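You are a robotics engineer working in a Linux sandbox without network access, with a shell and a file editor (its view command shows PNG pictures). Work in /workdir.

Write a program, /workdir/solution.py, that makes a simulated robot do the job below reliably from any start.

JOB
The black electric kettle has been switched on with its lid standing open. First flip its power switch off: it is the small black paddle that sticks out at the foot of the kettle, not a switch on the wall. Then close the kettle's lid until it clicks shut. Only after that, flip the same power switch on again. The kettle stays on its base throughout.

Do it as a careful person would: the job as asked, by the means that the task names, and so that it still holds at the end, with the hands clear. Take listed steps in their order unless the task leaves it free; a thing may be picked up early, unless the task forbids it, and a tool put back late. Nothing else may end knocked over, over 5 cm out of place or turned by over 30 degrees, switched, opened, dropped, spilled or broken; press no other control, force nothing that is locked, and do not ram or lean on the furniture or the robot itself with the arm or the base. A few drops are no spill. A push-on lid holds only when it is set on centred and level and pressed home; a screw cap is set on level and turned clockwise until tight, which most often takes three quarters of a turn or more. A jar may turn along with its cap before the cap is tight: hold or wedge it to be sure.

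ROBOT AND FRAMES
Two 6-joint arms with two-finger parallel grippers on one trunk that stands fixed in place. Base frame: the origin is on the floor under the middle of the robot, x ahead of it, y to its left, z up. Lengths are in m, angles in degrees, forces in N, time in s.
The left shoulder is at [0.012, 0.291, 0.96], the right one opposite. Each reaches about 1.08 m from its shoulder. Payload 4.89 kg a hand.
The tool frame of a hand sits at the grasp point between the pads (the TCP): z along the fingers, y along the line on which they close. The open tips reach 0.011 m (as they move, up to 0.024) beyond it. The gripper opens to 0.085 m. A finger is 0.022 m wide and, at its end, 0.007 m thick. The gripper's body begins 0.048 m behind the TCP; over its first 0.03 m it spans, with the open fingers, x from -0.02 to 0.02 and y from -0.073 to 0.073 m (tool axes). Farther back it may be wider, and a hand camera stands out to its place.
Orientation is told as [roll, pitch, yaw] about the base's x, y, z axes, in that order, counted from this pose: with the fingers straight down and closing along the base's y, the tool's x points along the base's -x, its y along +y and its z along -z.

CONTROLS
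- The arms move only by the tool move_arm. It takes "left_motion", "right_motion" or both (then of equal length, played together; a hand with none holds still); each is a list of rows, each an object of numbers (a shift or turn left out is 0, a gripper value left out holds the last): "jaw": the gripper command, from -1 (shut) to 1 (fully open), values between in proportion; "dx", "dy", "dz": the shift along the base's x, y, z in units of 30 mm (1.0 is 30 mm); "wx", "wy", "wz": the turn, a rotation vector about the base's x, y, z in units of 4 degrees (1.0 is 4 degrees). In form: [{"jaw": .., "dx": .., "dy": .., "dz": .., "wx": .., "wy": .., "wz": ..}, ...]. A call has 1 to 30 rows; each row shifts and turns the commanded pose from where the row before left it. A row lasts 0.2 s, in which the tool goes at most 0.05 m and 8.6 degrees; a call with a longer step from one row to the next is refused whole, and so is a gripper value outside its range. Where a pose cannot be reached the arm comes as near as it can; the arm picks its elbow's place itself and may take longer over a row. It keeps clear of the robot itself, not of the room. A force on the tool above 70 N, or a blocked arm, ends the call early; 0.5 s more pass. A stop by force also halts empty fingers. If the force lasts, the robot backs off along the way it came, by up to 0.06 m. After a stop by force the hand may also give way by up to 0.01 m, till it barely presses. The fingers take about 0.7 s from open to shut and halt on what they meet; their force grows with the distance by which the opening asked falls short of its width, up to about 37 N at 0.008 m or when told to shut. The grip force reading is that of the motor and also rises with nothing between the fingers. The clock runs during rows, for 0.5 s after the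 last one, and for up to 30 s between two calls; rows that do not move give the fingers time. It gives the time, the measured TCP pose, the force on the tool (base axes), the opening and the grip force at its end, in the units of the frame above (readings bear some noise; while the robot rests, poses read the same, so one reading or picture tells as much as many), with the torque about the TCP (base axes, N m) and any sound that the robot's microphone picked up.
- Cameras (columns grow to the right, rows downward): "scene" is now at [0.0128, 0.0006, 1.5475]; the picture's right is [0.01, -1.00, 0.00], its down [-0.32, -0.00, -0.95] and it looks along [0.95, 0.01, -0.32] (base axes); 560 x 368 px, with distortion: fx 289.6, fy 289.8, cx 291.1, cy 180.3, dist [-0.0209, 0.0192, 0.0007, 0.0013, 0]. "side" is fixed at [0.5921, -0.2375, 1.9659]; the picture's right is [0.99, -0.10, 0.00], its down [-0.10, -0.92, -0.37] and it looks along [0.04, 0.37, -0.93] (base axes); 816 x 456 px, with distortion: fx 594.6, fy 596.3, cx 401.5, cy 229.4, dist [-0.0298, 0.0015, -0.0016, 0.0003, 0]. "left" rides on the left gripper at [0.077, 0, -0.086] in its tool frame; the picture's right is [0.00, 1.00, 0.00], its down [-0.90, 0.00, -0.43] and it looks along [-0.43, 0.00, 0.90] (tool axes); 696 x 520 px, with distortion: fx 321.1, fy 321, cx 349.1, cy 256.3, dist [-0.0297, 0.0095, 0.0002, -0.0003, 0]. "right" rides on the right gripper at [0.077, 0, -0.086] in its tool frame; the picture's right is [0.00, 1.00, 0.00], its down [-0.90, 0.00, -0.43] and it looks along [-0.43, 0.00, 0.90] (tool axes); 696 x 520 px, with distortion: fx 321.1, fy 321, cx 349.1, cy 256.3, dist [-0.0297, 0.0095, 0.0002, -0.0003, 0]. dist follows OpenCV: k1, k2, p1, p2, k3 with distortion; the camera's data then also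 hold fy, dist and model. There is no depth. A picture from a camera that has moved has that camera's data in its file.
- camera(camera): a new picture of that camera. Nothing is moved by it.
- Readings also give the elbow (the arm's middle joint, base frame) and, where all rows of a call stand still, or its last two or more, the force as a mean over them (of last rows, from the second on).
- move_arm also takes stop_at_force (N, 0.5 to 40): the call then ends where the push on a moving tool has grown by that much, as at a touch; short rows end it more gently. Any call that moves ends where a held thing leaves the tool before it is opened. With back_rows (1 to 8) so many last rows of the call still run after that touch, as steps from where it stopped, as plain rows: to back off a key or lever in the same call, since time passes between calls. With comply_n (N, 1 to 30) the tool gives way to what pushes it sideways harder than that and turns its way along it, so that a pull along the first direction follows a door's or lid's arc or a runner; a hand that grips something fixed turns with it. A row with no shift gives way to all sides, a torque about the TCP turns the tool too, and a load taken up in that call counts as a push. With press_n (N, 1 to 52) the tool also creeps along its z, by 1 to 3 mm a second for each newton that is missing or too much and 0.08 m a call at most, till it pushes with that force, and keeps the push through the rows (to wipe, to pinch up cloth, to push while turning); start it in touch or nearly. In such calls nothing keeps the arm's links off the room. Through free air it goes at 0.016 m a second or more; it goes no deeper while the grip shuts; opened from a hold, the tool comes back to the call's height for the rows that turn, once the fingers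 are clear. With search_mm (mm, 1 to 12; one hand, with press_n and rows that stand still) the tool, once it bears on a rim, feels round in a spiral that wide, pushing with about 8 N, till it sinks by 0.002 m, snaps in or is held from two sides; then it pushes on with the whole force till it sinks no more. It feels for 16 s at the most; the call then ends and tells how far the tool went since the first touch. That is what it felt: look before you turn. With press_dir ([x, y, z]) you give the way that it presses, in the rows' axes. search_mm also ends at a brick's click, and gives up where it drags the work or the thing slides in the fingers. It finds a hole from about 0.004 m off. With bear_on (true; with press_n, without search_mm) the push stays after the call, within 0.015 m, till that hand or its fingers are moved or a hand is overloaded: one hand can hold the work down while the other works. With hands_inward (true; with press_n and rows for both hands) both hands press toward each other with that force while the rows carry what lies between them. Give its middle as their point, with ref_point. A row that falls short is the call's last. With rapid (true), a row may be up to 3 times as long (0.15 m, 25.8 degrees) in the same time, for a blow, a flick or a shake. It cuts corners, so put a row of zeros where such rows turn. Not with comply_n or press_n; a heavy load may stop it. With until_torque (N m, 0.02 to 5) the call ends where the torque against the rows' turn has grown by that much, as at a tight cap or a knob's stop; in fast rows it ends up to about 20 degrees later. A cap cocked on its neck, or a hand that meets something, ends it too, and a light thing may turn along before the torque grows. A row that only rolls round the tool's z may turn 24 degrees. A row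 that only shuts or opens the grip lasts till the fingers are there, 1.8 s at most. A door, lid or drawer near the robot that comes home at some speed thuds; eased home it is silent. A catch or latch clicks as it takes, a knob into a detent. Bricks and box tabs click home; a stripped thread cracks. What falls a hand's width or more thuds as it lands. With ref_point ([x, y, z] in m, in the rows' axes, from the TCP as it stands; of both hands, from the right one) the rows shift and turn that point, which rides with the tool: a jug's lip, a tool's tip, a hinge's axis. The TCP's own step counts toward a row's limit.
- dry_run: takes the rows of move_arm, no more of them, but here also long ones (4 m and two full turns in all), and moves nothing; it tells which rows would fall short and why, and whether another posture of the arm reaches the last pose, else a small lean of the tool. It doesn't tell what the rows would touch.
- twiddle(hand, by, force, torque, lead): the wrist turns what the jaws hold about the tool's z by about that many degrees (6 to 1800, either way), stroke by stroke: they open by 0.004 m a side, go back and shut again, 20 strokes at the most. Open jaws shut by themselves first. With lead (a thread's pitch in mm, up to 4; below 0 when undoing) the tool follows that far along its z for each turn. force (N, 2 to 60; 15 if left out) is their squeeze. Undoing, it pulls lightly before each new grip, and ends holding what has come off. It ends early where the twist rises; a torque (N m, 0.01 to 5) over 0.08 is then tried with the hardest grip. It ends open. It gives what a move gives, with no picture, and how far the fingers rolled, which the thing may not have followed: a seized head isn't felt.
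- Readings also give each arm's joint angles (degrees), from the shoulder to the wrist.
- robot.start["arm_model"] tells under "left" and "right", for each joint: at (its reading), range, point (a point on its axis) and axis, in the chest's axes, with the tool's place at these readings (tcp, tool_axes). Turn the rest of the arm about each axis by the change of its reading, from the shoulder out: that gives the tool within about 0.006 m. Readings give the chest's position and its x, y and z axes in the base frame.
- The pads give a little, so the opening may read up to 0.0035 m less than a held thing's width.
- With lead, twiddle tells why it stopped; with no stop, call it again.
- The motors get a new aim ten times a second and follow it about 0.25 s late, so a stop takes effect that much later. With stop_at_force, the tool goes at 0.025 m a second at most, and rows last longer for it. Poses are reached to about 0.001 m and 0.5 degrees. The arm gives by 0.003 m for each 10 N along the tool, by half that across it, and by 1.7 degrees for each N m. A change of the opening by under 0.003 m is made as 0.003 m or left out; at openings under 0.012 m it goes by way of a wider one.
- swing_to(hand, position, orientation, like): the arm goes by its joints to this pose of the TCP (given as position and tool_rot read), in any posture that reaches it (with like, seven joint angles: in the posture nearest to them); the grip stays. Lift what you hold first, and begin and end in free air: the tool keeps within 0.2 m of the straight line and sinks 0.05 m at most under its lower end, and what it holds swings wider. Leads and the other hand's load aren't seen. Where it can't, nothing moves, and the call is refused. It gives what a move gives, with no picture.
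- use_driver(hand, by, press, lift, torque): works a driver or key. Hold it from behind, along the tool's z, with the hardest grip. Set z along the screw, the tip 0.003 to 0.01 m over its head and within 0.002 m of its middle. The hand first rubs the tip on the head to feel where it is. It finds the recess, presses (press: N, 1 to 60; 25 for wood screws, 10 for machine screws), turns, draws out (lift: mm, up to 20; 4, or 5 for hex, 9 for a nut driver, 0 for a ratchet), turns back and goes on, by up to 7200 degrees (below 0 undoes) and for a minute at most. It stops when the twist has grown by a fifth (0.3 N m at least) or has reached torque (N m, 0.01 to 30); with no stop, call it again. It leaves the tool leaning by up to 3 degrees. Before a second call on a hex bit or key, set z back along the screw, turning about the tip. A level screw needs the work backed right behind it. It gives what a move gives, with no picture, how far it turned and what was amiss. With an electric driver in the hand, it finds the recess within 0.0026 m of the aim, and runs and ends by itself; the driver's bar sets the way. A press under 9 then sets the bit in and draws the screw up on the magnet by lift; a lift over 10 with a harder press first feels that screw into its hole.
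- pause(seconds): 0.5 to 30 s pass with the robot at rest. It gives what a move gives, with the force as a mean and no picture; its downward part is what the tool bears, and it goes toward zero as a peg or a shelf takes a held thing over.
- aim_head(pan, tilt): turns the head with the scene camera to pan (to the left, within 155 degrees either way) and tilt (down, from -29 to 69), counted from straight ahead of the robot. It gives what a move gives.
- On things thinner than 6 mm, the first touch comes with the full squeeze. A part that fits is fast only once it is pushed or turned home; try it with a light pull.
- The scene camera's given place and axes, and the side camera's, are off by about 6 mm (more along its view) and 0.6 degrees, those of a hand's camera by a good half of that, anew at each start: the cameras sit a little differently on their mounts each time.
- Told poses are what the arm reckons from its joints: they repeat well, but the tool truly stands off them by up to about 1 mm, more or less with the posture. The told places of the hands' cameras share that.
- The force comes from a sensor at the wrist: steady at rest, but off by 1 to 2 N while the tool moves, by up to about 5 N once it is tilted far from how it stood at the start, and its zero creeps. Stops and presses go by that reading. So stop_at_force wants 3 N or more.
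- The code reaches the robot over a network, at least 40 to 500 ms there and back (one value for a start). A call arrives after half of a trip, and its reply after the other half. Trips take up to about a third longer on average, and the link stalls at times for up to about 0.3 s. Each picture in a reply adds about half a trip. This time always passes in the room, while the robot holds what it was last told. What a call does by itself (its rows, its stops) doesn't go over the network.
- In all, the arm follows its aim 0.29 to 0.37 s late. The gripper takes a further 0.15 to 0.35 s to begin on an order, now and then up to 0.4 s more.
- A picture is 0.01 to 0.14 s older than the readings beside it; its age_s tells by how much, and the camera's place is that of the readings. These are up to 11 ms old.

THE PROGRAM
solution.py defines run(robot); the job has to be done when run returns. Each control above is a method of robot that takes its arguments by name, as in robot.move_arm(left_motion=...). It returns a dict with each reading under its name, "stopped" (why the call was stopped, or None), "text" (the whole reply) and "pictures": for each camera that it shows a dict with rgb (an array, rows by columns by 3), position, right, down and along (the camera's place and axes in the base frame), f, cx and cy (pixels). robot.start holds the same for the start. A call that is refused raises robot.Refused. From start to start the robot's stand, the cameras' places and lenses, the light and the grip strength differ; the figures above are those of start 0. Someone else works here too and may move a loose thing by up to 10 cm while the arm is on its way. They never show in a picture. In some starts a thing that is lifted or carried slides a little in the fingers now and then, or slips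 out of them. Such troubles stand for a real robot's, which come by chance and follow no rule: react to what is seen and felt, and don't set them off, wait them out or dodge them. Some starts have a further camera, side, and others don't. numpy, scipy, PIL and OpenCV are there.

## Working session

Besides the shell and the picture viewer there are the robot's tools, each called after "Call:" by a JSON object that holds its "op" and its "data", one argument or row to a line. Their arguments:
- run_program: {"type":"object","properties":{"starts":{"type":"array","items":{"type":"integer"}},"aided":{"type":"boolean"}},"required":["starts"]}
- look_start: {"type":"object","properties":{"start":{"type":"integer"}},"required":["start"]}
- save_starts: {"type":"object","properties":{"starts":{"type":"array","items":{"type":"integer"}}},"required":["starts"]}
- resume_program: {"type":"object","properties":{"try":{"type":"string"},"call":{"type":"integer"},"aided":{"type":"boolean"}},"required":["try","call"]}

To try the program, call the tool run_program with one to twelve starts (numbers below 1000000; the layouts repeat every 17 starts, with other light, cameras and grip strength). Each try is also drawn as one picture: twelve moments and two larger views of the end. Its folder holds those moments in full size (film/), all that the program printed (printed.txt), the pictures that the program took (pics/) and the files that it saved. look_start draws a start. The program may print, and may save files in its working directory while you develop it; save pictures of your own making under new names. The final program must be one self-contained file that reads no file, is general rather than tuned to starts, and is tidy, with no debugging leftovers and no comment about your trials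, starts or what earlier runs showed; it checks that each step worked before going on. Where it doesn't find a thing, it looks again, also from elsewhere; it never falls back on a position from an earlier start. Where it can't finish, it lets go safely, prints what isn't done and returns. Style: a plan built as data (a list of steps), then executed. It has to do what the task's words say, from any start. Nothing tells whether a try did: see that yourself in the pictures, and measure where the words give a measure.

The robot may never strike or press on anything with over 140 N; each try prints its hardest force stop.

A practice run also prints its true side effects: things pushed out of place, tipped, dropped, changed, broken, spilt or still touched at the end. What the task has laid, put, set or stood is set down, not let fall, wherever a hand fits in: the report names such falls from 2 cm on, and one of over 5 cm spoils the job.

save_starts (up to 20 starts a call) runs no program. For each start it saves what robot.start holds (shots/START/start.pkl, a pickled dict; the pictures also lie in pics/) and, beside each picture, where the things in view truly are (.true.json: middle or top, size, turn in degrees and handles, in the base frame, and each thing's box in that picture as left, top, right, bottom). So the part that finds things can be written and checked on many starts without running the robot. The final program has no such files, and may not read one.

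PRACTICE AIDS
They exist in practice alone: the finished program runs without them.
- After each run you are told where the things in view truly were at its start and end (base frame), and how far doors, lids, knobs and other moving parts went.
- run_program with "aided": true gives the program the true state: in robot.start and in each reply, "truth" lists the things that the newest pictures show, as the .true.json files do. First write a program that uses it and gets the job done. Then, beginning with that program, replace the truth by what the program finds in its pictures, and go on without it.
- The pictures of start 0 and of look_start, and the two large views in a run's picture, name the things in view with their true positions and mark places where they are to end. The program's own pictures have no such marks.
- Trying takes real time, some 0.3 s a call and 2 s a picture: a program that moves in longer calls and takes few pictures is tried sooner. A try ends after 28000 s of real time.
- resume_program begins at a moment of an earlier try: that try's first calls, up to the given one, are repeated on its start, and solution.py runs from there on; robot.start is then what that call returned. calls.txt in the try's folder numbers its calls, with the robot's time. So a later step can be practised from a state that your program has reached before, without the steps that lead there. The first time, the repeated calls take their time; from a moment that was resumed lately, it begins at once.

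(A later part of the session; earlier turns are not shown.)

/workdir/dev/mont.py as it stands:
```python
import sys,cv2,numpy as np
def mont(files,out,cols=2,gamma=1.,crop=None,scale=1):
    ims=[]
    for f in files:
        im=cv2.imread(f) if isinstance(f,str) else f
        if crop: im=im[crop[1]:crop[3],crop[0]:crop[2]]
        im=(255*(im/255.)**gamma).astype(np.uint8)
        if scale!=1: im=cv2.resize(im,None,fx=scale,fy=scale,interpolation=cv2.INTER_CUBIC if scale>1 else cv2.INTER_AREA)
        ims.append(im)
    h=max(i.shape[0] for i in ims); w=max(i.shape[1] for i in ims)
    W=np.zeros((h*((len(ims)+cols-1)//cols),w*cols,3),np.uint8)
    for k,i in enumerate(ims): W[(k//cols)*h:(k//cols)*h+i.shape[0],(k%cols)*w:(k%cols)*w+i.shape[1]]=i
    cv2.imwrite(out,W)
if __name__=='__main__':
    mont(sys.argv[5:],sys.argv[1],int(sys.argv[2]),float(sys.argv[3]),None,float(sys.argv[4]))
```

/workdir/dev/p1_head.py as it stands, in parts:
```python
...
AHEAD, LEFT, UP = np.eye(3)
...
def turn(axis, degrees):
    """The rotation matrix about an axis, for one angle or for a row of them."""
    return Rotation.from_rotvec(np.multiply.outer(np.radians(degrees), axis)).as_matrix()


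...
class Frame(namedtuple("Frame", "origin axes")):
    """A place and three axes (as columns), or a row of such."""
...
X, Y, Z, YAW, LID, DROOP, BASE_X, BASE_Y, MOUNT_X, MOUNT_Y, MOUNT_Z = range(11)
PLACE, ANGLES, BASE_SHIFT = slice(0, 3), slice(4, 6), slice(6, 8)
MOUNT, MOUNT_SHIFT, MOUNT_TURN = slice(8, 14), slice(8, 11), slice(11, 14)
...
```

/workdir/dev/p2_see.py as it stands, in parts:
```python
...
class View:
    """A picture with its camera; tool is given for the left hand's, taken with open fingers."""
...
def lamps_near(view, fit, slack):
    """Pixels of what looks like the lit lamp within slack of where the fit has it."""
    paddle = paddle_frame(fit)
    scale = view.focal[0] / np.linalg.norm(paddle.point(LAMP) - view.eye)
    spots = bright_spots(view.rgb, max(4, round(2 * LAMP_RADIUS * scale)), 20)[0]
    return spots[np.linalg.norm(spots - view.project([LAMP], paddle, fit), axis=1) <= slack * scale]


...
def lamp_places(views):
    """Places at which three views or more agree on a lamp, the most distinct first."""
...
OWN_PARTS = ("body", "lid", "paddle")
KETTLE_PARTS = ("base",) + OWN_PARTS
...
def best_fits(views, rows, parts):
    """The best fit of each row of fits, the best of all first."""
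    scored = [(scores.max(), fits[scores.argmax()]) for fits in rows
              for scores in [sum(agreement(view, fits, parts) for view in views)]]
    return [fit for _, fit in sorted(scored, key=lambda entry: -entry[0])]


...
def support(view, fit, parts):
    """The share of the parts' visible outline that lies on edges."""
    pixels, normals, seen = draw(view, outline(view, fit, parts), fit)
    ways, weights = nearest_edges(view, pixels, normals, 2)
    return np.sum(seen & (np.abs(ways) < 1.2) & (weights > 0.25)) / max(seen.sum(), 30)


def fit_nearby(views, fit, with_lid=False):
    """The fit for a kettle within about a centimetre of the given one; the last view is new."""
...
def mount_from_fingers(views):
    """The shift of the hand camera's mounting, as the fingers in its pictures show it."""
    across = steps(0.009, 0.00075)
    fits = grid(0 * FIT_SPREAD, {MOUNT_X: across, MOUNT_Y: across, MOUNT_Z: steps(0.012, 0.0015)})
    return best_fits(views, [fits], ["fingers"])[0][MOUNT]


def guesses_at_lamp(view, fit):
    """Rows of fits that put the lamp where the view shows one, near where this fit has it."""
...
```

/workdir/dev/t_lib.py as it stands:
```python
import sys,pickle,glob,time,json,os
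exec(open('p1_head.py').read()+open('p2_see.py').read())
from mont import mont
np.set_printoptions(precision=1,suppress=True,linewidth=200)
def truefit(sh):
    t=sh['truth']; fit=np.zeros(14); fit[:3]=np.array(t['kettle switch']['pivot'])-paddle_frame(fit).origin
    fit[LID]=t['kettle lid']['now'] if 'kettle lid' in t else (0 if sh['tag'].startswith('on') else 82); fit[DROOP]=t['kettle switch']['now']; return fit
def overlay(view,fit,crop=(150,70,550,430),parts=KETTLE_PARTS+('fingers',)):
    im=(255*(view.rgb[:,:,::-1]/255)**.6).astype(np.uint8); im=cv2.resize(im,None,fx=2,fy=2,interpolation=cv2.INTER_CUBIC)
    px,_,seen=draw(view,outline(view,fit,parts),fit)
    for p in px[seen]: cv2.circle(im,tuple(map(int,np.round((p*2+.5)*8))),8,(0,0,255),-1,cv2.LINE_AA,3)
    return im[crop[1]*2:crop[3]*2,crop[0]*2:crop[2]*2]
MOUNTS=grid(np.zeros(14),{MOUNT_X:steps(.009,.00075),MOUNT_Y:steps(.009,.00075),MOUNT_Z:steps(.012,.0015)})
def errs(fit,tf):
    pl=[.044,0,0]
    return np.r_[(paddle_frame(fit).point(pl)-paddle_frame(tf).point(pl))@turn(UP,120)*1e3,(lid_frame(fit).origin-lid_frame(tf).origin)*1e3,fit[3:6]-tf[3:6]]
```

Call:
{"op": "run_program", "data": {
  "starts": [12,13,14,15,16,17,18,19],
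  "aided": true
}}

```text
start 12: the program ran to its end; ended at 10 s after 10 calls; force stops 0; side effects: none; picture: runs/013_start12/film.png
truly, at the start (base frame, m): kettle switch middle [0.854, 0.024, 0.94], turned to 14.0 degrees (shut 0.0, open 14.0); kettle lid middle [0.853, -0.074, 1.183], turned to 81.9 degrees (shut 0.0, open 82.0)
truly, at the end (base frame, m): kettle switch middle [0.854, 0.024, 0.94], turned to 14.0 degrees (shut 0.0, open 14.0); kettle lid middle [0.853, -0.074, 1.183], turned to 81.9 degrees (shut 0.0, open 82.0); electric kettle middle [0.877, -0.072, 1.024], turned 180.0 degrees; kettle base middle [0.905, -0.078, 0.921], turned 90.0 degrees; kettle cord middle [1.07, 0.051, 0.974]; espresso machine cord middle [1.098, -0.017, 0.949]; kettle plug middle [1.12, 0.072, 1.166], turned -90.0 degrees; espresso machine plug middle [1.12, 0.146, 1.166], turned -90.0 degrees; orange canister middle [0.9, 0.418, 0.971], turned -76.0 degrees; brew head clamp lever middle [0.855, -0.263, 1.182], turned to 0.0 degrees (shut 0.0, open 80.0); steel frothing jug middle [0.836, -0.333, 0.993], turned -90.0 degrees; espresso machine power button middle [0.776, -0.311, 1.162], slid to -0.0 (shut 0.0, open 0.003); pan top drawer middle [0.769, 0.391, 0.744], slid to 0.0 (shut 0.0, open 0.445); brew head seal middle [0.84, -0.353, 1.103], slid to 0.0 (shut 0.0, open 0.012); espresso machine middle [0.925, -0.353, 1.062], turned -90.0 degrees
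truly, parts that move: kettle switch turns from 0 (shut) to 14 (open) degrees: 14 at the start, 14 to 14 on the way, 14 at the end; kettle lid turns from 0 (shut) to 82 (open) degrees: 81.9 at the start, 81.9 to 81.9 on the way, 81.9 at the end; brew head clamp lever turns from 0 (shut) to 80 (open) degrees: 0 at the start, 0 to 0 on the way, 0 at the end; espresso machine power button slides from 0 (shut) to 3 (open) mm: -0 at the start, -0 to -0 on the way, -0 at the end; glass cupboard lower left flap turns from 0 (shut) to 88 (open) degrees: 0 at the start, 0 to 0 on the way, 0 at the end; espresso machine single shot button slides from 0 (shut) to 3 (open) mm: -0 at the start, -0 to -0 on the way, -0 at the end; kettle socket switch turns from 0 (shut) to 14 (open) degrees: 14 at the start, 14 to 14 on the way, 14 at the end; espresso machine socket switch turns from 0 (shut) to 14 (open) degrees: 14 at the start, 14 to 14 on the way, 14 at the end

start 13: the program ran to its end; ended at 9 s after 10 calls; force stops 0; side effects: none; picture: runs/013_start13/film.png
truly, at the start (base frame, m): kettle switch middle [0.754, 0.024, 0.94], turned to 14.0 degrees (shut 0.0, open 14.0); kettle lid middle [0.753, -0.074, 1.183], turned to 81.9 degrees (shut 0.0, open 82.0); espresso machine power button middle [0.676, -0.311, 1.162], slid to -0.0 (shut 0.0, open 0.003); espresso machine single shot button middle [0.676, -0.353, 1.162], slid to -0.0 (shut 0.0, open 0.003); espresso machine double shot button middle [0.676, -0.395, 1.162], slid to -0.0 (shut 0.0, open 0.003); brew head clamp lever middle [0.755, -0.263, 1.182], turned to 0.0 degrees (shut 0.0, open 80.0)
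truly, at the end (base frame, m): kettle switch middle [0.754, 0.024, 0.94], turned to 14.0 degrees (shut 0.0, open 14.0); kettle lid middle [0.753, -0.074, 1.183], turned to 81.9 degrees (shut 0.0, open 82.0); electric kettle middle [0.777, -0.073, 1.024], turned 180.0 degrees; kettle base middle [0.805, -0.078, 0.921], turned 90.0 degrees; kettle cord middle [0.97, 0.051, 0.974]; espresso machine cord middle [0.998, -0.017, 0.949]; kettle plug middle [1.02, 0.072, 1.166], turned -90.0 degrees; espresso machine plug middle [1.02, 0.146, 1.166], turned -90.0 degrees; kettle socket switch middle [1.029, 0.072, 1.204], turned to 14.0 degrees (shut 0.0, open 14.0); orange canister middle [0.8, 0.418, 0.971], turned -76.0 degrees; wooden canister lid middle [0.8, 0.418, 1.034], turned -90.0 degrees; espresso machine socket switch middle [1.029, 0.146, 1.204], turned to 14.0 degrees (shut 0.0, open 14.0); brew head clamp lever middle [0.755, -0.263, 1.182], turned to 0.0 degrees (shut 0.0, open 80.0); espresso machine power button middle [0.676, -0.311, 1.162], slid to -0.0 (shut 0.0, open 0.003); steel frothing jug middle [0.736, -0.333, 0.993], turned -90.0 degrees; pan top drawer middle [0.669, 0.391, 0.744], slid to 0.0 (shut 0.0, open 0.445)
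truly, parts that move: kettle switch turns from 0 (shut) to 14 (open) degrees: 14 at the start, 14 to 14 on the way, 14 at the end; kettle lid turns from 0 (shut) to 82 (open) degrees: 81.9 at the start, 81.9 to 81.9 on the way, 81.9 at the end; espresso machine power button slides from 0 (shut) to 3 (open) mm: -0 at the start, -0 to -0 on the way, -0 at the end; espresso machine single shot button slides from 0 (shut) to 3 (open) mm: -0 at the start, -0 to -0 on the way, -0 at the end; espresso machine double shot button slides from 0 (shut) to 3 (open) mm: -0 at the start, -0 to -0 on the way, -0 at the end; brew head clamp lever turns from 0 (shut) to 80 (open) degrees: 0 at the start, 0 to 0 on the way, 0 at the end; glass cupboard lower left flap turns from 0 (shut) to 88 (open) degrees: 0 at the start, 0 to 0 on the way, 0 at the end; espresso machine socket switch turns from 0 (shut) to 14 (open) degrees: 14 at the start, 14 to 14 on the way, 14 at the end

start 14: the program ran to its end; ended at 13 s after 10 calls; force stops 0; side effects: none; picture: runs/013_start14/film.png
truly, at the start (base frame, m): kettle switch middle [0.804, 0.024, 0.94], turned to 14.0 degrees (shut 0.0, open 14.0); kettle lid middle [0.803, -0.074, 1.183], turned to 81.9 degrees (shut 0.0, open 82.0)
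truly, at the end (base frame, m): kettle switch middle [0.804, 0.024, 0.94], turned to 14.0 degrees (shut 0.0, open 14.0); kettle lid middle [0.803, -0.074, 1.183], turned to 81.9 degrees (shut 0.0, open 82.0); electric kettle middle [0.827, -0.072, 1.024], turned 180.0 degrees; kettle base middle [0.855, -0.078, 0.921], turned 90.0 degrees; kettle cord middle [1.02, 0.051, 0.974]; espresso machine cord middle [1.048, -0.017, 0.949]; kettle plug middle [1.07, 0.072, 1.166], turned -90.0 degrees; espresso machine plug middle [1.07, 0.146, 1.166], turned -90.0 degrees; kettle socket switch middle [1.079, 0.072, 1.204], turned to 14.0 degrees (shut 0.0, open 14.0); orange canister middle [0.85, 0.418, 0.971], turned -76.0 degrees; wooden canister lid middle [0.85, 0.418, 1.034], turned -90.0 degrees; espresso machine socket switch middle [1.079, 0.146, 1.204], turned to 14.0 degrees (shut 0.0, open 14.0); brew head clamp lever middle [0.805, -0.263, 1.182], turned to 0.0 degrees (shut 0.0, open 80.0); steel frothing jug middle [0.786, -0.333, 0.993], turned -90.0 degrees; espresso machine power button middle [0.726, -0.311, 1.162], slid to -0.0 (shut 0.0, open 0.003); pan top drawer middle [0.719, 0.391, 0.744], slid to 0.0 (shut 0.0, open 0.445)
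truly, parts that move: kettle switch turns from 0 (shut) to 14 (open) degrees: 14 at the start, 14 to 14 on the way, 14 at the end; kettle lid turns from 0 (shut) to 82 (open) degrees: 81.9 at the start, 81.9 to 81.9 on the way, 81.9 at the end; brew head clamp lever turns from 0 (shut) to 80 (open) degrees: 0 at the start, 0 to 0 on the way, 0 at the end; espresso machine power button slides from 0 (shut) to 3 (open) mm: -0 at the start, -0 to -0 on the way, -0 at the end; glass cupboard lower left flap turns from 0 (shut) to 88 (open) degrees: 0 at the start, 0 to 0 on the way, 0 at the end; espresso machine socket switch turns from 0 (shut) to 14 (open) degrees: 14 at the start, 14 to 14 on the way, 14 at the end; kettle socket switch turns from 0 (shut) to 14 (open) degrees: 14 at the start, 14 to 14 on the way, 14 at the end; pan top drawer slides from 0 (shut) to 445 (open) mm: 0 at the start, 0 to 0 on the way, 0 at the end

start 15: the program ran to its end; ended at 10 s after 10 calls; force stops 0; side effects: none; picture: runs/013_start15/film.png
truly, at the start (base frame, m): kettle switch middle [0.804, 0.024, 0.94], turned to 14.0 degrees (shut 0.0, open 14.0); kettle lid middle [0.803, -0.074, 1.183], turned to 81.9 degrees (shut 0.0, open 82.0); espresso machine power button middle [0.726, -0.311, 1.162], slid to -0.0 (shut 0.0, open 0.003); espresso machine single shot button middle [0.726, -0.353, 1.162], slid to -0.0 (shut 0.0, open 0.003)
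truly, at the end (base frame, m): kettle switch middle [0.804, 0.024, 0.94], turned to 14.0 degrees (shut 0.0, open 14.0); kettle lid middle [0.803, -0.074, 1.183], turned to 81.9 degrees (shut 0.0, open 82.0); electric kettle middle [0.827, -0.072, 1.024], turned 180.0 degrees; kettle base middle [0.855, -0.078, 0.921], turned 90.0 degrees; kettle cord middle [1.02, 0.051, 0.974]; espresso machine cord middle [1.048, -0.017, 0.949]; kettle plug middle [1.07, 0.072, 1.166], turned -90.0 degrees; espresso machine plug middle [1.07, 0.146, 1.166], turned -90.0 degrees; orange canister middle [0.85, 0.418, 0.971], turned -76.0 degrees; wooden canister lid middle [0.85, 0.418, 1.034], turned -90.0 degrees; brew head clamp lever middle [0.805, -0.263, 1.182], turned to 0.0 degrees (shut 0.0, open 80.0); steel frothing jug middle [0.786, -0.333, 0.993], turned -90.0 degrees; espresso machine power button middle [0.726, -0.311, 1.162], slid to -0.0 (shut 0.0, open 0.003); pan top drawer middle [0.719, 0.391, 0.744], slid to 0.0 (shut 0.0, open 0.445); brew head seal middle [0.79, -0.353, 1.103], slid to 0.0 (shut 0.0, open 0.012); espresso machine middle [0.875, -0.353, 1.062], turned -90.0 degrees
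truly, parts that move: kettle switch turns from 0 (shut) to 14 (open) degrees: 14 at the start, 14 to 14 on the way, 14 at the end; kettle lid turns from 0 (shut) to 82 (open) degrees: 81.9 at the start, 81.9 to 81.9 on the way, 81.9 at the end; espresso machine power button slides from 0 (shut) to 3 (open) mm: -0 at the start, -0 to -0 on the way, -0 at the end; espresso machine single shot button slides from 0 (shut) to 3 (open) mm: -0 at the start, -0 to -0 on the way, -0 at the end; brew head clamp lever turns from 0 (shut) to 80 (open) degrees: 0 at the start, 0 to 0 on the way, 0 at the end; glass cupboard lower left flap turns from 0 (shut) to 88 (open) degrees: 0 at the start, 0 to 0 on the way, 0 at the end; kettle socket switch turns from 0 (shut) to 14 (open) degrees: 14 at the start, 14 to 14 on the way, 14 at the end; espresso machine socket switch turns from 0 (shut) to 14 (open) degrees: 14 at the start, 14 to 14 on the way, 14 at the end

start 16: the program ran to its end; ended at 10 s after 10 calls; force stops 0; side effects: none; picture: runs/013_start16/film.png
truly, at the start (base frame, m): kettle switch middle [0.804, 0.024, 0.94], turned to 14.0 degrees (shut 0.0, open 14.0); kettle lid middle [0.803, -0.074, 1.183], turned to 81.9 degrees (shut 0.0, open 82.0)
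truly, at the end (base frame, m): kettle switch middle [0.804, 0.024, 0.94], turned to 14.0 degrees (shut 0.0, open 14.0); kettle lid middle [0.803, -0.074, 1.183], turned to 81.9 degrees (shut 0.0, open 82.0); electric kettle middle [0.827, -0.073, 1.024], turned 180.0 degrees; kettle base middle [0.855, -0.078, 0.921], turned 90.0 degrees; kettle cord middle [1.02, 0.051, 0.974]; espresso machine cord middle [1.048, -0.017, 0.949]; kettle plug middle [1.07, 0.072, 1.166], turned -90.0 degrees; espresso machine plug middle [1.07, 0.146, 1.166], turned -90.0 degrees; kettle socket switch middle [1.079, 0.072, 1.204], turned to 14.0 degrees (shut 0.0, open 14.0); orange canister middle [0.85, 0.418, 0.971], turned -76.0 degrees; wooden canister lid middle [0.85, 0.418, 1.034], turned -90.0 degrees; espresso machine socket switch middle [1.079, 0.146, 1.204], turned to 14.0 degrees (shut 0.0, open 14.0); brew head clamp lever middle [0.805, -0.263, 1.182], turned to 0.0 degrees (shut 0.0, open 80.0); steel frothing jug middle [0.786, -0.333, 0.993], turned -90.0 degrees; espresso machine power button middle [0.726, -0.311, 1.162], slid to -0.0 (shut 0.0, open 0.003); pan top drawer middle [0.719, 0.391, 0.744], slid to 0.0 (shut 0.0, open 0.445)
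truly, parts that move: kettle switch turns from 0 (shut) to 14 (open) degrees: 14 at the start, 14 to 14 on the way, 14 at the end; kettle lid turns from 0 (shut) to 82 (open) degrees: 81.9 at the start, 81.9 to 81.9 on the way, 81.9 at the end; brew head clamp lever turns from 0 (shut) to 80 (open) degrees: 0 at the start, 0 to 0 on the way, 0 at the end; glass cupboard lower left flap turns from 0 (shut) to 88 (open) degrees: 0 at the start, 0 to 0 on the way, 0 at the end; espresso machine power button slides from 0 (shut) to 3 (open) mm: -0 at the start, -0 to -0 on the way, -0 at the end; kettle socket switch turns from 0 (shut) to 14 (open) degrees: 14 at the start, 14 to 14 on the way, 14 at the end; espresso machine socket switch turns from 0 (shut) to 14 (open) degrees: 14 at the start, 14 to 14 on the way, 14 at the end; pan top drawer slides from 0 (shut) to 445 (open) mm: 0 at the start, 0 to 0 on the way, 0 at the end

start 17: the program ran to its end; ended at 12 s after 10 calls; force stops 0; side effects: none; picture: runs/013_start17/film.png
truly, at the start (base frame, m): kettle switch middle [0.854, 0.024, 0.94], turned to 14.0 degrees (shut 0.0, open 14.0); kettle lid middle [0.853, -0.074, 1.183], turned to 81.9 degrees (shut 0.0, open 82.0)
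truly, at the end (base frame, m): kettle switch middle [0.854, 0.024, 0.94], turned to 14.0 degrees (shut 0.0, open 14.0); kettle lid middle [0.853, -0.074, 1.183], turned to 81.9 degrees (shut 0.0, open 82.0); electric kettle middle [0.877, -0.073, 1.024], turned 180.0 degrees; kettle base middle [0.905, -0.078, 0.921], turned 90.0 degrees; kettle cord middle [1.07, 0.051, 0.974]; espresso machine cord middle [1.098, -0.017, 0.949]; kettle plug middle [1.12, 0.072, 1.166], turned -90.0 degrees; espresso machine plug middle [1.12, 0.146, 1.166], turned -90.0 degrees; wooden canister lid middle [0.9, 0.418, 1.034], turned -90.0 degrees; orange canister middle [0.9, 0.418, 0.971], turned -76.0 degrees; kettle socket switch middle [1.129, 0.072, 1.204], turned to 14.0 degrees (shut 0.0, open 14.0); espresso machine socket switch middle [1.129, 0.146, 1.204], turned to 14.0 degrees (shut 0.0, open 14.0); brew head clamp lever middle [0.855, -0.263, 1.182], turned to 0.0 degrees (shut 0.0, open 80.0); steel frothing jug middle [0.836, -0.333, 0.993], turned -90.0 degrees; pan top drawer middle [0.769, 0.391, 0.744], slid to 0.0 (shut 0.0, open 0.445); espresso machine power button middle [0.776, -0.311, 1.162], slid to -0.0 (shut 0.0, open 0.003)
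truly, parts that move: kettle switch turns from 0 (shut) to 14 (open) degrees: 14 at the start, 14 to 14 on the way, 14 at the end; kettle lid turns from 0 (shut) to 82 (open) degrees: 81.9 at the start, 81.9 to 81.9 on the way, 81.9 at the end; brew head clamp lever turns from 0 (shut) to 80 (open) degrees: 0 at the start, 0 to 0 on the way, 0 at the end; glass cupboard lower left flap turns from 0 (shut) to 88 (open) degrees: 0 at the start, 0 to 0 on the way, 0 at the end; espresso machine power button slides from 0 (shut) to 3 (open) mm: -0 at the start, -0 to -0 on the way, -0 at the end; espresso machine socket switch turns from 0 (shut) to 14 (open) degrees: 14 at the start, 14 to 14 on the way, 14 at the end; kettle socket switch turns from 0 (shut) to 14 (open) degrees: 14 at the start, 14 to 14 on the way, 14 at the end; pan top drawer slides from 0 (shut) to 445 (open) mm: 0 at the start, 0 to 0 on the way, 0 at the end

start 18: the program ran to its end; ended at 10 s after 10 calls; force stops 0; side effects: none; picture: runs/013_start18/film.png
truly, at the start (base frame, m): kettle switch middle [0.754, 0.024, 0.94], turned to 14.0 degrees (shut 0.0, open 14.0); kettle lid middle [0.753, -0.074, 1.183], turned to 81.9 degrees (shut 0.0, open 82.0); espresso machine power button middle [0.676, -0.311, 1.162], slid to -0.0 (shut 0.0, open 0.003); espresso machine single shot button middle [0.676, -0.353, 1.162], slid to -0.0 (shut 0.0, open 0.003); brew head clamp lever middle [0.755, -0.263, 1.182], turned to 0.0 degrees (shut 0.0, open 80.0); espresso machine double shot button middle [0.676, -0.395, 1.162], slid to -0.0 (shut 0.0, open 0.003)
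truly, at the end (base frame, m): kettle switch middle [0.754, 0.024, 0.94], turned to 14.0 degrees (shut 0.0, open 14.0); kettle lid middle [0.753, -0.074, 1.183], turned to 81.9 degrees (shut 0.0, open 82.0); electric kettle middle [0.777, -0.073, 1.024], turned 180.0 degrees; kettle base middle [0.805, -0.078, 0.921], turned 90.0 degrees; kettle cord middle [0.97, 0.051, 0.974]; espresso machine cord middle [0.998, -0.017, 0.949]; kettle plug middle [1.02, 0.072, 1.166], turned -90.0 degrees; espresso machine plug middle [1.02, 0.146, 1.166], turned -90.0 degrees; orange canister middle [0.8, 0.418, 0.971], turned -76.0 degrees; brew head clamp lever middle [0.755, -0.263, 1.182], turned to 0.0 degrees (shut 0.0, open 80.0); espresso machine power button middle [0.676, -0.311, 1.162], slid to -0.0 (shut 0.0, open 0.003); espresso machine single shot button middle [0.676, -0.353, 1.162], slid to -0.0 (shut 0.0, open 0.003); steel frothing jug middle [0.736, -0.333, 0.993], turned -90.0 degrees; pan top drawer middle [0.669, 0.391, 0.744], slid to 0.0 (shut 0.0, open 0.445); brew head seal middle [0.74, -0.353, 1.103], slid to 0.0 (shut 0.0, open 0.012); espresso machine middle [0.825, -0.353, 1.062], turned -90.0 degrees
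truly, parts that move: kettle switch turns from 0 (shut) to 14 (open) degrees: 14 at the start, 14 to 14 on the way, 14 at the end; kettle lid turns from 0 (shut) to 82 (open) degrees: 81.9 at the start, 81.9 to 81.9 on the way, 81.9 at the end; espresso machine power button slides from 0 (shut) to 3 (open) mm: -0 at the start, -0 to -0 on the way, -0 at the end; espresso machine single shot button slides from 0 (shut) to 3 (open) mm: -0 at the start, -0 to -0 on the way, -0 at the end; brew head clamp lever turns from 0 (shut) to 80 (open) degrees: 0 at the start, 0 to 0 on the way, 0 at the end; espresso machine double shot button slides from 0 (shut) to 3 (open) mm: -0 at the start, -0 to -0 on the way, -0 at the end; glass cupboard lower left flap turns from 0 (shut) to 88 (open) degrees: 0 at the start, 0 to 0 on the way, 0 at the end; kettle socket switch turns from 0 (shut) to 14 (open) degrees: 14 at the start, 14 to 14 on the way, 14 at the end

start 19: the program ran to its end; ended at 11 s after 10 calls; force stops 0; side effects: none; picture: runs/013_start19/film.png
truly, at the start (base frame, m): kettle switch middle [0.804, 0.024, 0.94], turned to 14.0 degrees (shut 0.0, open 14.0); kettle lid middle [0.803, -0.074, 1.183], turned to 81.9 degrees (shut 0.0, open 82.0); espresso machine power button middle [0.726, -0.311, 1.162], slid to -0.0 (shut 0.0, open 0.003); espresso machine single shot button middle [0.726, -0.353, 1.162], slid to -0.0 (shut 0.0, open 0.003)
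truly, at the end (base frame, m): kettle switch middle [0.804, 0.024, 0.94], turned to 14.0 degrees (shut 0.0, open 14.0); kettle lid middle [0.803, -0.074, 1.183], turned to 81.9 degrees (shut 0.0, open 82.0); electric kettle middle [0.827, -0.073, 1.024], turned 180.0 degrees; kettle base middle [0.855, -0.078, 0.921], turned 90.0 degrees; kettle cord middle [1.02, 0.051, 0.974]; espresso machine cord middle [1.048, -0.017, 0.949]; kettle plug middle [1.07, 0.072, 1.166], turned -90.0 degrees; espresso machine plug middle [1.07, 0.146, 1.166], turned -90.0 degrees; orange canister middle [0.85, 0.418, 0.971], turned -76.0 degrees; espresso machine socket switch middle [1.079, 0.146, 1.204], turned to 14.0 degrees (shut 0.0, open 14.0); brew head clamp lever middle [0.805, -0.263, 1.182], turned to 0.0 degrees (shut 0.0, open 80.0); steel frothing jug middle [0.786, -0.333, 0.993], turned -90.0 degrees; pan top drawer middle [0.719, 0.391, 0.744], slid to 0.0 (shut 0.0, open 0.445); espresso machine power button middle [0.726, -0.311, 1.162], slid to -0.0 (shut 0.0, open 0.003); brew head seal middle [0.79, -0.353, 1.103], slid to 0.0 (shut 0.0, open 0.012); espresso machine middle [0.875, -0.353, 1.062], turned -90.0 degrees
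truly, parts that move: kettle switch turns from 0 (shut) to 14 (open) degrees: 14 at the start, 14 to 14 on the way, 14 at the end; kettle lid turns from 0 (shut) to 82 (open) degrees: 81.9 at the start, 81.9 to 81.9 on the way, 81.9 at the end; espresso machine power button slides from 0 (shut) to 3 (open) mm: -0 at the start, -0 to -0 on the way, -0 at the end; espresso machine single shot button slides from 0 (shut) to 3 (open) mm: -0 at the start, -0 to -0 on the way, -0 at the end; brew head clamp lever turns from 0 (shut) to 80 (open) degrees: 0 at the start, 0 to 0 on the way, 0 at the end; glass cupboard lower left flap turns from 0 (shut) to 88 (open) degrees: 0 at the start, 0 to 0 on the way, 0 at the end; espresso machine socket switch turns from 0 (shut) to 14 (open) degrees: 14 at the start, 14 to 14 on the way, 14 at the end; kettle socket switch turns from 0 (shut) to 14 (open) degrees: 14 at the start, 14 to 14 on the way, 14 at the end
```

```bash
cd /workdir/dev && cat > t_first.py <<'EOF'
from t_lib import *
rng=np.random.default_rng(0); E={}; S={}; TT={}; ims=[]
def first(sh):
    v=View(sh['cam'],Frame(*sh['pose'])); tf=truefit(sh); fit=np.zeros(14); fit[LID]=82; fit[DROOP]=14
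    fit[MOUNT]=mount_from_fingers([v]); fit[:3]=tf[:3]+rng.normal(0,.025,3); fit[YAW]=30
    fit=fit_nearby([v],best_fits([v],guesses_at_lamp(v,fit),OWN_PARTS)[0]); v.angles=fit[ANGLES]
    return v,fit,tf
for k,r in enumerate(sorted(glob.glob('../runs/013_start*'))):
    shots={x['tag']:x for x in pickle.load(open(r+'/shots.pkl','rb'))}
    for tag in ('a','b','c','station'):
        t0=time.process_time(); v,fit,tf=first(shots[tag]); TT.setdefault(tag,[]).append(time.process_time()-t0)
        E.setdefault(tag,[]).append(errs(fit,tf)); S.setdefault(tag,[]).append([support(v,fit,[p]) for p in KETTLE_PARTS+('fingers',)])
        if k==1: ims.append(overlay(v,fit,(150,30,550,430)))
        sh=shots['off_near']; t0=time.process_time(); w=View(sh['cam'],Frame(*sh['pose'])); fit=fit_nearby([v,w],fit); tag+='+near'; TT.setdefault(tag,[]).append(time.process_time()-t0)
        E.setdefault(tag,[]).append(errs(fit,tf)); S.setdefault(tag,[]).append([support(w,fit,[p]) for p in KETTLE_PARTS+('fingers',)])
        if not len(lamps_near(w,fit,.008)): print('no lamp',r,tag)
print('plate radial,lateral,z | hinge xyz | yaw lid droop')
for t in E:
    e=np.array(E[t]); print(f'{t:12s} mean',e.mean(0),'max',abs(e).max(0),'min sup',(np.min(S[t],0)*100).astype(int),'t %.2f'%np.mean(TT[t]))
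mont(ims,'../pics/m6.png',4,scale=.55)
EOF
python t_first.py
```

```text
plate radial,lateral,z | hinge xyz | yaw lid droop
a            mean [-2.5 -0.9 -1.   1.  -1.6 -0.6 -0.6  0.3  0.6] max [3.5 2.  4.5 2.8 2.  3.1 1.2 1.3 1.9] min sup [85 69 72 88 88] t 0.20
a+near       mean [-1.3 -0.1 -0.1 -0.7 -1.1 -0.8 -0.9  0.3 -1. ] max [2.2 0.6 2.1 1.2 1.6 2.2 1.1 1.3 3.1] min sup [84 76  0 68 63] t 0.09
b            mean [-1.2  0.6  0.3 -0.5 -1.5 -0.6 -0.4 -0.4 -1.2] max [5.  2.4 1.6 2.2 2.8 2.7 1.3 1.1 2. ] min sup [83 70 78 88 88] t 0.18
b+near       mean [-1.3 -0.  -0.3 -0.5 -1.1 -0.6 -0.6 -0.4 -0.4] max [1.7 0.5 1.8 1.  1.7 1.6 0.9 1.1 2.9] min sup [82 76  0 75 86] t 0.09
c            mean [-3.1  0.3 -1.  -0.9 -2.6 -0.6 -1.2 -1.   0.6] max [6.1 1.2 3.4 2.5 4.6 2.9 1.8 2.  2.2] min sup [87 73 76 95 91] t 0.19
c+near       mean [-1.9 -0.2 -0.1 -0.4 -1.6 -0.7 -0.9 -1.  -0.8] max [2.6 0.7 1.9 0.8 2.4 1.7 1.1 2.  2.7] min sup [84 73  0 75 84] t 0.09
station      mean [-0.5  0.6  0.3 -2.1 -0.7 -0.3 -1.1 -0.7 -0.9] max [2.1 1.1 2.3 2.9 2.  2.3 1.6 1.3 2.6] min sup [79 69 66 81 88] t 0.20
station+near mean [-0.1 -0.2  0.6 -1.7 -0.  -0.3 -1.1 -0.7 -1.2] max [0.5 0.8 2.6 2.3 0.8 1.5 1.5 1.3 3.6] min sup [81 62  0 75 89] t 0.09
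```

View /workdir/pics/m6.png

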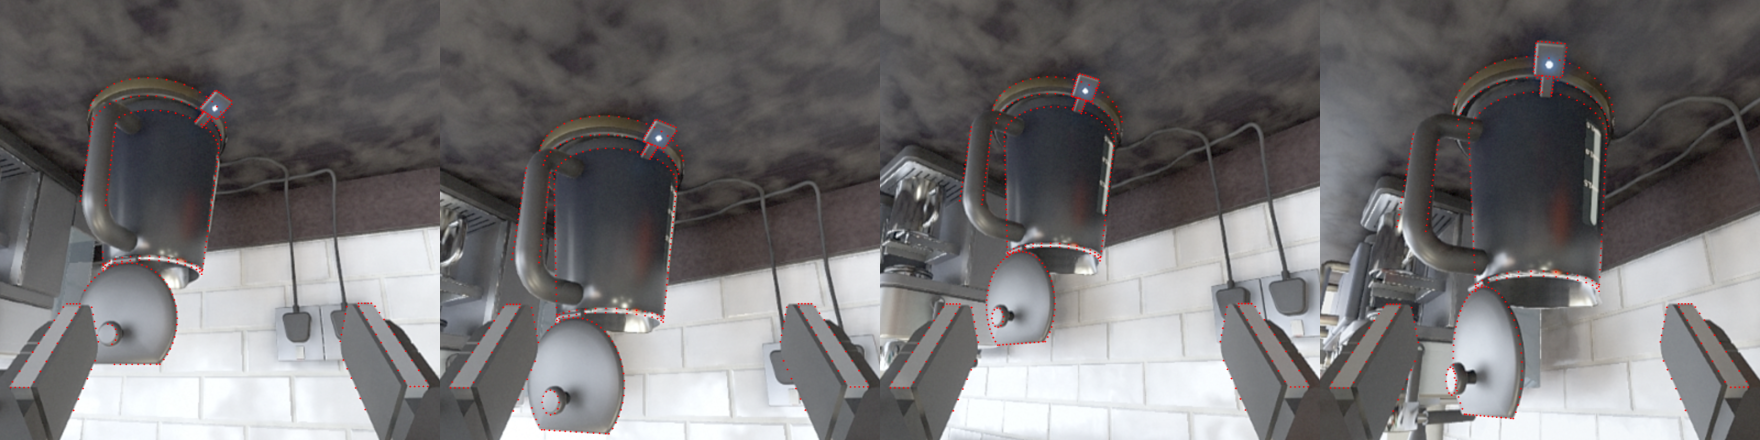

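```bash
cd /workdir/dev && cat > t_false.py <<'EOF'
from t_lib import *
rng=np.random.default_rng(0); R={}
def mk(sh,d=np.zeros(3),yaw=0,about=None):
    cam=dict(sh['cam']); p,A=sh['pose']; Q=turn(UP,yaw); c=np.zeros(3) if about is None else about
    cam['position']=Q@(np.array(cam['position'])-c)+c+d
    for k in ('right','down','along'): cam[k]=Q@np.array(cam[k])
    return View(cam,Frame(Q@(p-c)+c+d,Q@A))
def first(sh):
    v=mk(sh); tf=truefit(sh); fit=np.zeros(14); fit[LID]=82; fit[DROOP]=14
    fit[MOUNT]=mount_from_fingers([v]); fit[:3]=tf[:3]+rng.normal(0,.025,3); fit[YAW]=30
    fit=fit_nearby([v],best_fits([v],guesses_at_lamp(v,fit),OWN_PARTS)[0]); v.angles=fit[ANGLES]
    return v,fit,tf
if __name__=='__main__':
  for k,r in enumerate(sorted(glob.glob('../runs/013_start*'))):
    shots={x['tag']:x for x in pickle.load(open(r+'/shots.pkl','rb'))}
    v,fit,tf=first(shots['a'])
    for tag in ('off_near','station'):
      for m in (0,.003,.006,.01,.02,.04,.1):
        for a in rng.uniform(0,6.28,4 if m else 1):
            d=m*np.array([np.cos(a),np.sin(a),0]); w=mk(shots[tag],d); t=tf.copy(); t[:3]+=d
            f=fit_nearby([v,w],fit)
            R.setdefault((tag,m),[]).append(np.r_[np.linalg.norm(errs(f,t)[:3]),abs(errs(f,t)[1]),support(w,f,KETTLE_PARTS)*100,support(w,f,['paddle'])*100,support(w,f,['fingers'])*100,support(v,f,KETTLE_PARTS)*100])
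  for k,e in R.items():
    e=np.array(e); ok=(e[:,2]>62)&(e[:,3]>55)&(e[:,4]>55)
    print(k,'min',e.min(0),'med',np.median(e,0),'max',e.max(0),'accepted',ok.sum(),'/',len(e),e[ok,:2].max(0) if ok.any() else '')
EOF
python t_false.py
```

```text
('off_near', 0) min [ 0.9  0.1 80.8 72.7 63.1 79.8] med [ 1.9  0.2 84.1 84.1 88.7 84.3] max [ 2.3  0.6 89.3 93.2 96.4 88.2] accepted 8 / 8 [2.3 0.6]
('off_near', 0.003) min [ 0.5  0.  64.3 54.5 61.9 70.9] med [ 2.1  0.3 81.8 84.1 89.3 84. ] max [ 4.4  2.2 89.3 90.9 95.2 88.5] accepted 31 / 32 [4.4 2.2]
('off_near', 0.006) min [ 1.1  0.  34.6 27.3 59.5 66. ] med [ 5.   0.4 69.7 80.7 90.5 79.9] max [14.3  9.  83.8 95.5 95.2 88.9] accepted 24 / 32 [10.9  2.6]
('off_near', 0.01) min [ 2.1  0.  34.8 13.6 60.7 64.6] med [11.9  6.4 53.5 46.6 89.3 80.3] max [18.9 10.8 79.2 84.1 96.4 87.4] accepted 7 / 32 [7.3 2.9]
('off_near', 0.02) min [16.8  0.2 25.2 18.2 63.1 77.1] med [22.  14.2 39.8 43.2 88.7 83.9] max [26.5 22.4 60.2 77.3 97.6 89.3] accepted 0 / 32 
('off_near', 0.04) min [36.9  3.7 19.7 15.9 61.9 79.4] med [40.3 29.2 32.9 31.8 89.9 83.8] max [43.5 41.6 45.7 56.8 96.4 88.9] accepted 0 / 32 
('off_near', 0.1) min [96.1 16.   4.8  0.  61.9 80.2] med [100.2  82.   20.3  15.7  89.3  84.9] max [104.5 100.7  35.2  45.5  96.4  88.5] accepted 0 / 32 
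('station', 0) min [ 0.6  0.2 75.3 77.3 63.1 79.7] med [ 1.1  0.3 78.  86.4 87.5 85.1] max [ 3.2  0.5 81.2 93.2 96.4 88.9] accepted 8 / 8 [3.2 0.5]
('station', 0.003) min [ 1.4  0.  63.5 52.3 58.3 61.4] med [ 2.8  0.7 77.  81.8 89.3 81.3] max [ 9.1  2.4 80.6 93.2 96.4 87.4] accepted 29 / 32 [6.4 2.4]
('station', 0.006) min [ 1.2  0.1 57.6 25.  61.9 51.6] med [ 6.2  1.4 69.6 77.3 92.3 71.8] max [14.6  3.  78.6 93.2 97.6 85.1] accepted 25 / 32 [12.1  3. ]
('station', 0.01) min [ 1.4  0.  41.4 25.  53.6 53.1] med [10.1  1.4 66.3 76.1 90.5 70. ] max [17.6 12.  79.6 95.5 97.6 92.3] accepted 17 / 32 [13.7  1.8]
('station', 0.02) min [ 9.5  0.1 32.9 22.7 63.1 57.4] med [20.4 12.7 45.6 47.7 91.7 82.7] max [26.1 22.3 65.8 75.  97.6 88.2] accepted 1 / 32 [18.3  0.1]
('station', 0.04) min [36.5  4.7 27.  15.9 66.7 79. ] med [40.6 26.4 36.2 36.4 91.1 84.3] max [43.5 40.7 51.8 50.  97.6 89.7] accepted 0 / 32 
('station', 0.1) min [96.9  3.4 17.2  0.  66.7 72.2] med [100.4  62.1  29.   11.7  91.7  84.1] max [103.2 100.1  44.8  47.7  97.6  88.9] accepted 0 / 32 
```

```bash
cd /workdir/dev && cat > t_places.py <<'EOF'
from t_lib import *
for cams in (('scene','left','right','side'),('scene','left','right')):
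    out=[];T=[]
    for i in sorted(int(x) for x in os.listdir('../shots')):
        s=pickle.load(open(f'../shots/{i}/start.pkl','rb'))
        t={x['name']:x for x in json.load(open(f'../shots/{i}/pics/000_scene.true.json'))['things']}
        lamp=np.array(t['kettle switch']['centre'])+[0,0,.003]
        t0=time.process_time(); P=lamp_places([View(s['pictures'][c]) for c in cams]); T.append(time.process_time()-t0)
        d=[int(np.linalg.norm(p-lamp)*1e3) for p in P]; out.append(f'{i}:{d[:4]}')
        if not d or d[0]>60: print('BAD',i,[p.round(2).tolist() for p in P[:3]])
    print(cams,'t',np.mean(T).round(2),np.max(T).round(2),' '.join(out))
print(s.keys())
EOF
python t_places.py
```

```text
('scene', 'left', 'right', 'side') t 0.03 0.05 0:[8, 73, 98] 1:[12, 411, 389] 2:[11, 366] 3:[2, 13] 4:[4, 373, 1548, 167] 5:[11] 6:[20, 41] 7:[11, 771] 8:[18, 483, 408, 499] 9:[11, 16] 10:[0, 393, 393, 390] 11:[6, 424, 428, 350] 12:[8] 13:[6] 14:[5] 15:[18, 366, 332, 320] 16:[2] 17:[16, 331] 18:[12, 358, 361] 19:[5] 20:[2] 100:[3, 7] 101:[10] 102:[10, 19, 396] 103:[8, 336, 344, 436] 1000:[6] 1001:[12, 468, 448, 480] 5002:[12, 436, 420, 368] 5003:[5] 77777:[1, 403, 444, 522] 123456:[11, 448, 374, 435] 234567:[11] 345678:[4, 19, 393] 456789:[14] 567890:[15] 678901:[3] 999999:[5, 388, 354]
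('scene', 'left', 'right') t 0.02 0.03 0:[18] 1:[13] 2:[9] 3:[13] 4:[18, 1548] 5:[7] 6:[41] 7:[4] 8:[17] 9:[8] 10:[17] 11:[7, 347, 337, 478] 12:[18] 13:[6] 14:[6] 15:[32, 366] 16:[2] 17:[25] 18:[6] 19:[14] 20:[4] 100:[7] 101:[26] 102:[21] 103:[8] 1000:[4] 1001:[25] 5002:[10, 439] 5003:[4] 77777:[5] 123456:[15] 234567:[13] 345678:[7] 456789:[13] 567890:[11] 678901:[23] 999999:[3]
dict_keys(['stopped', 'text', 'clock', 'left_position', 'left_tool_rot', 'left_force', 'left_torque', 'left_width', 'left_finger_force', 'left_joint angles', 'left_elbow', 'right_position', 'right_tool_rot', 'right_force', 'right_torque', 'right_width', 'right_finger_force', 'right_joint angles', 'right_elbow', 'chest position', 'chest axes', 'head pan, tilt', 'pictures', 'arm_model'])
```

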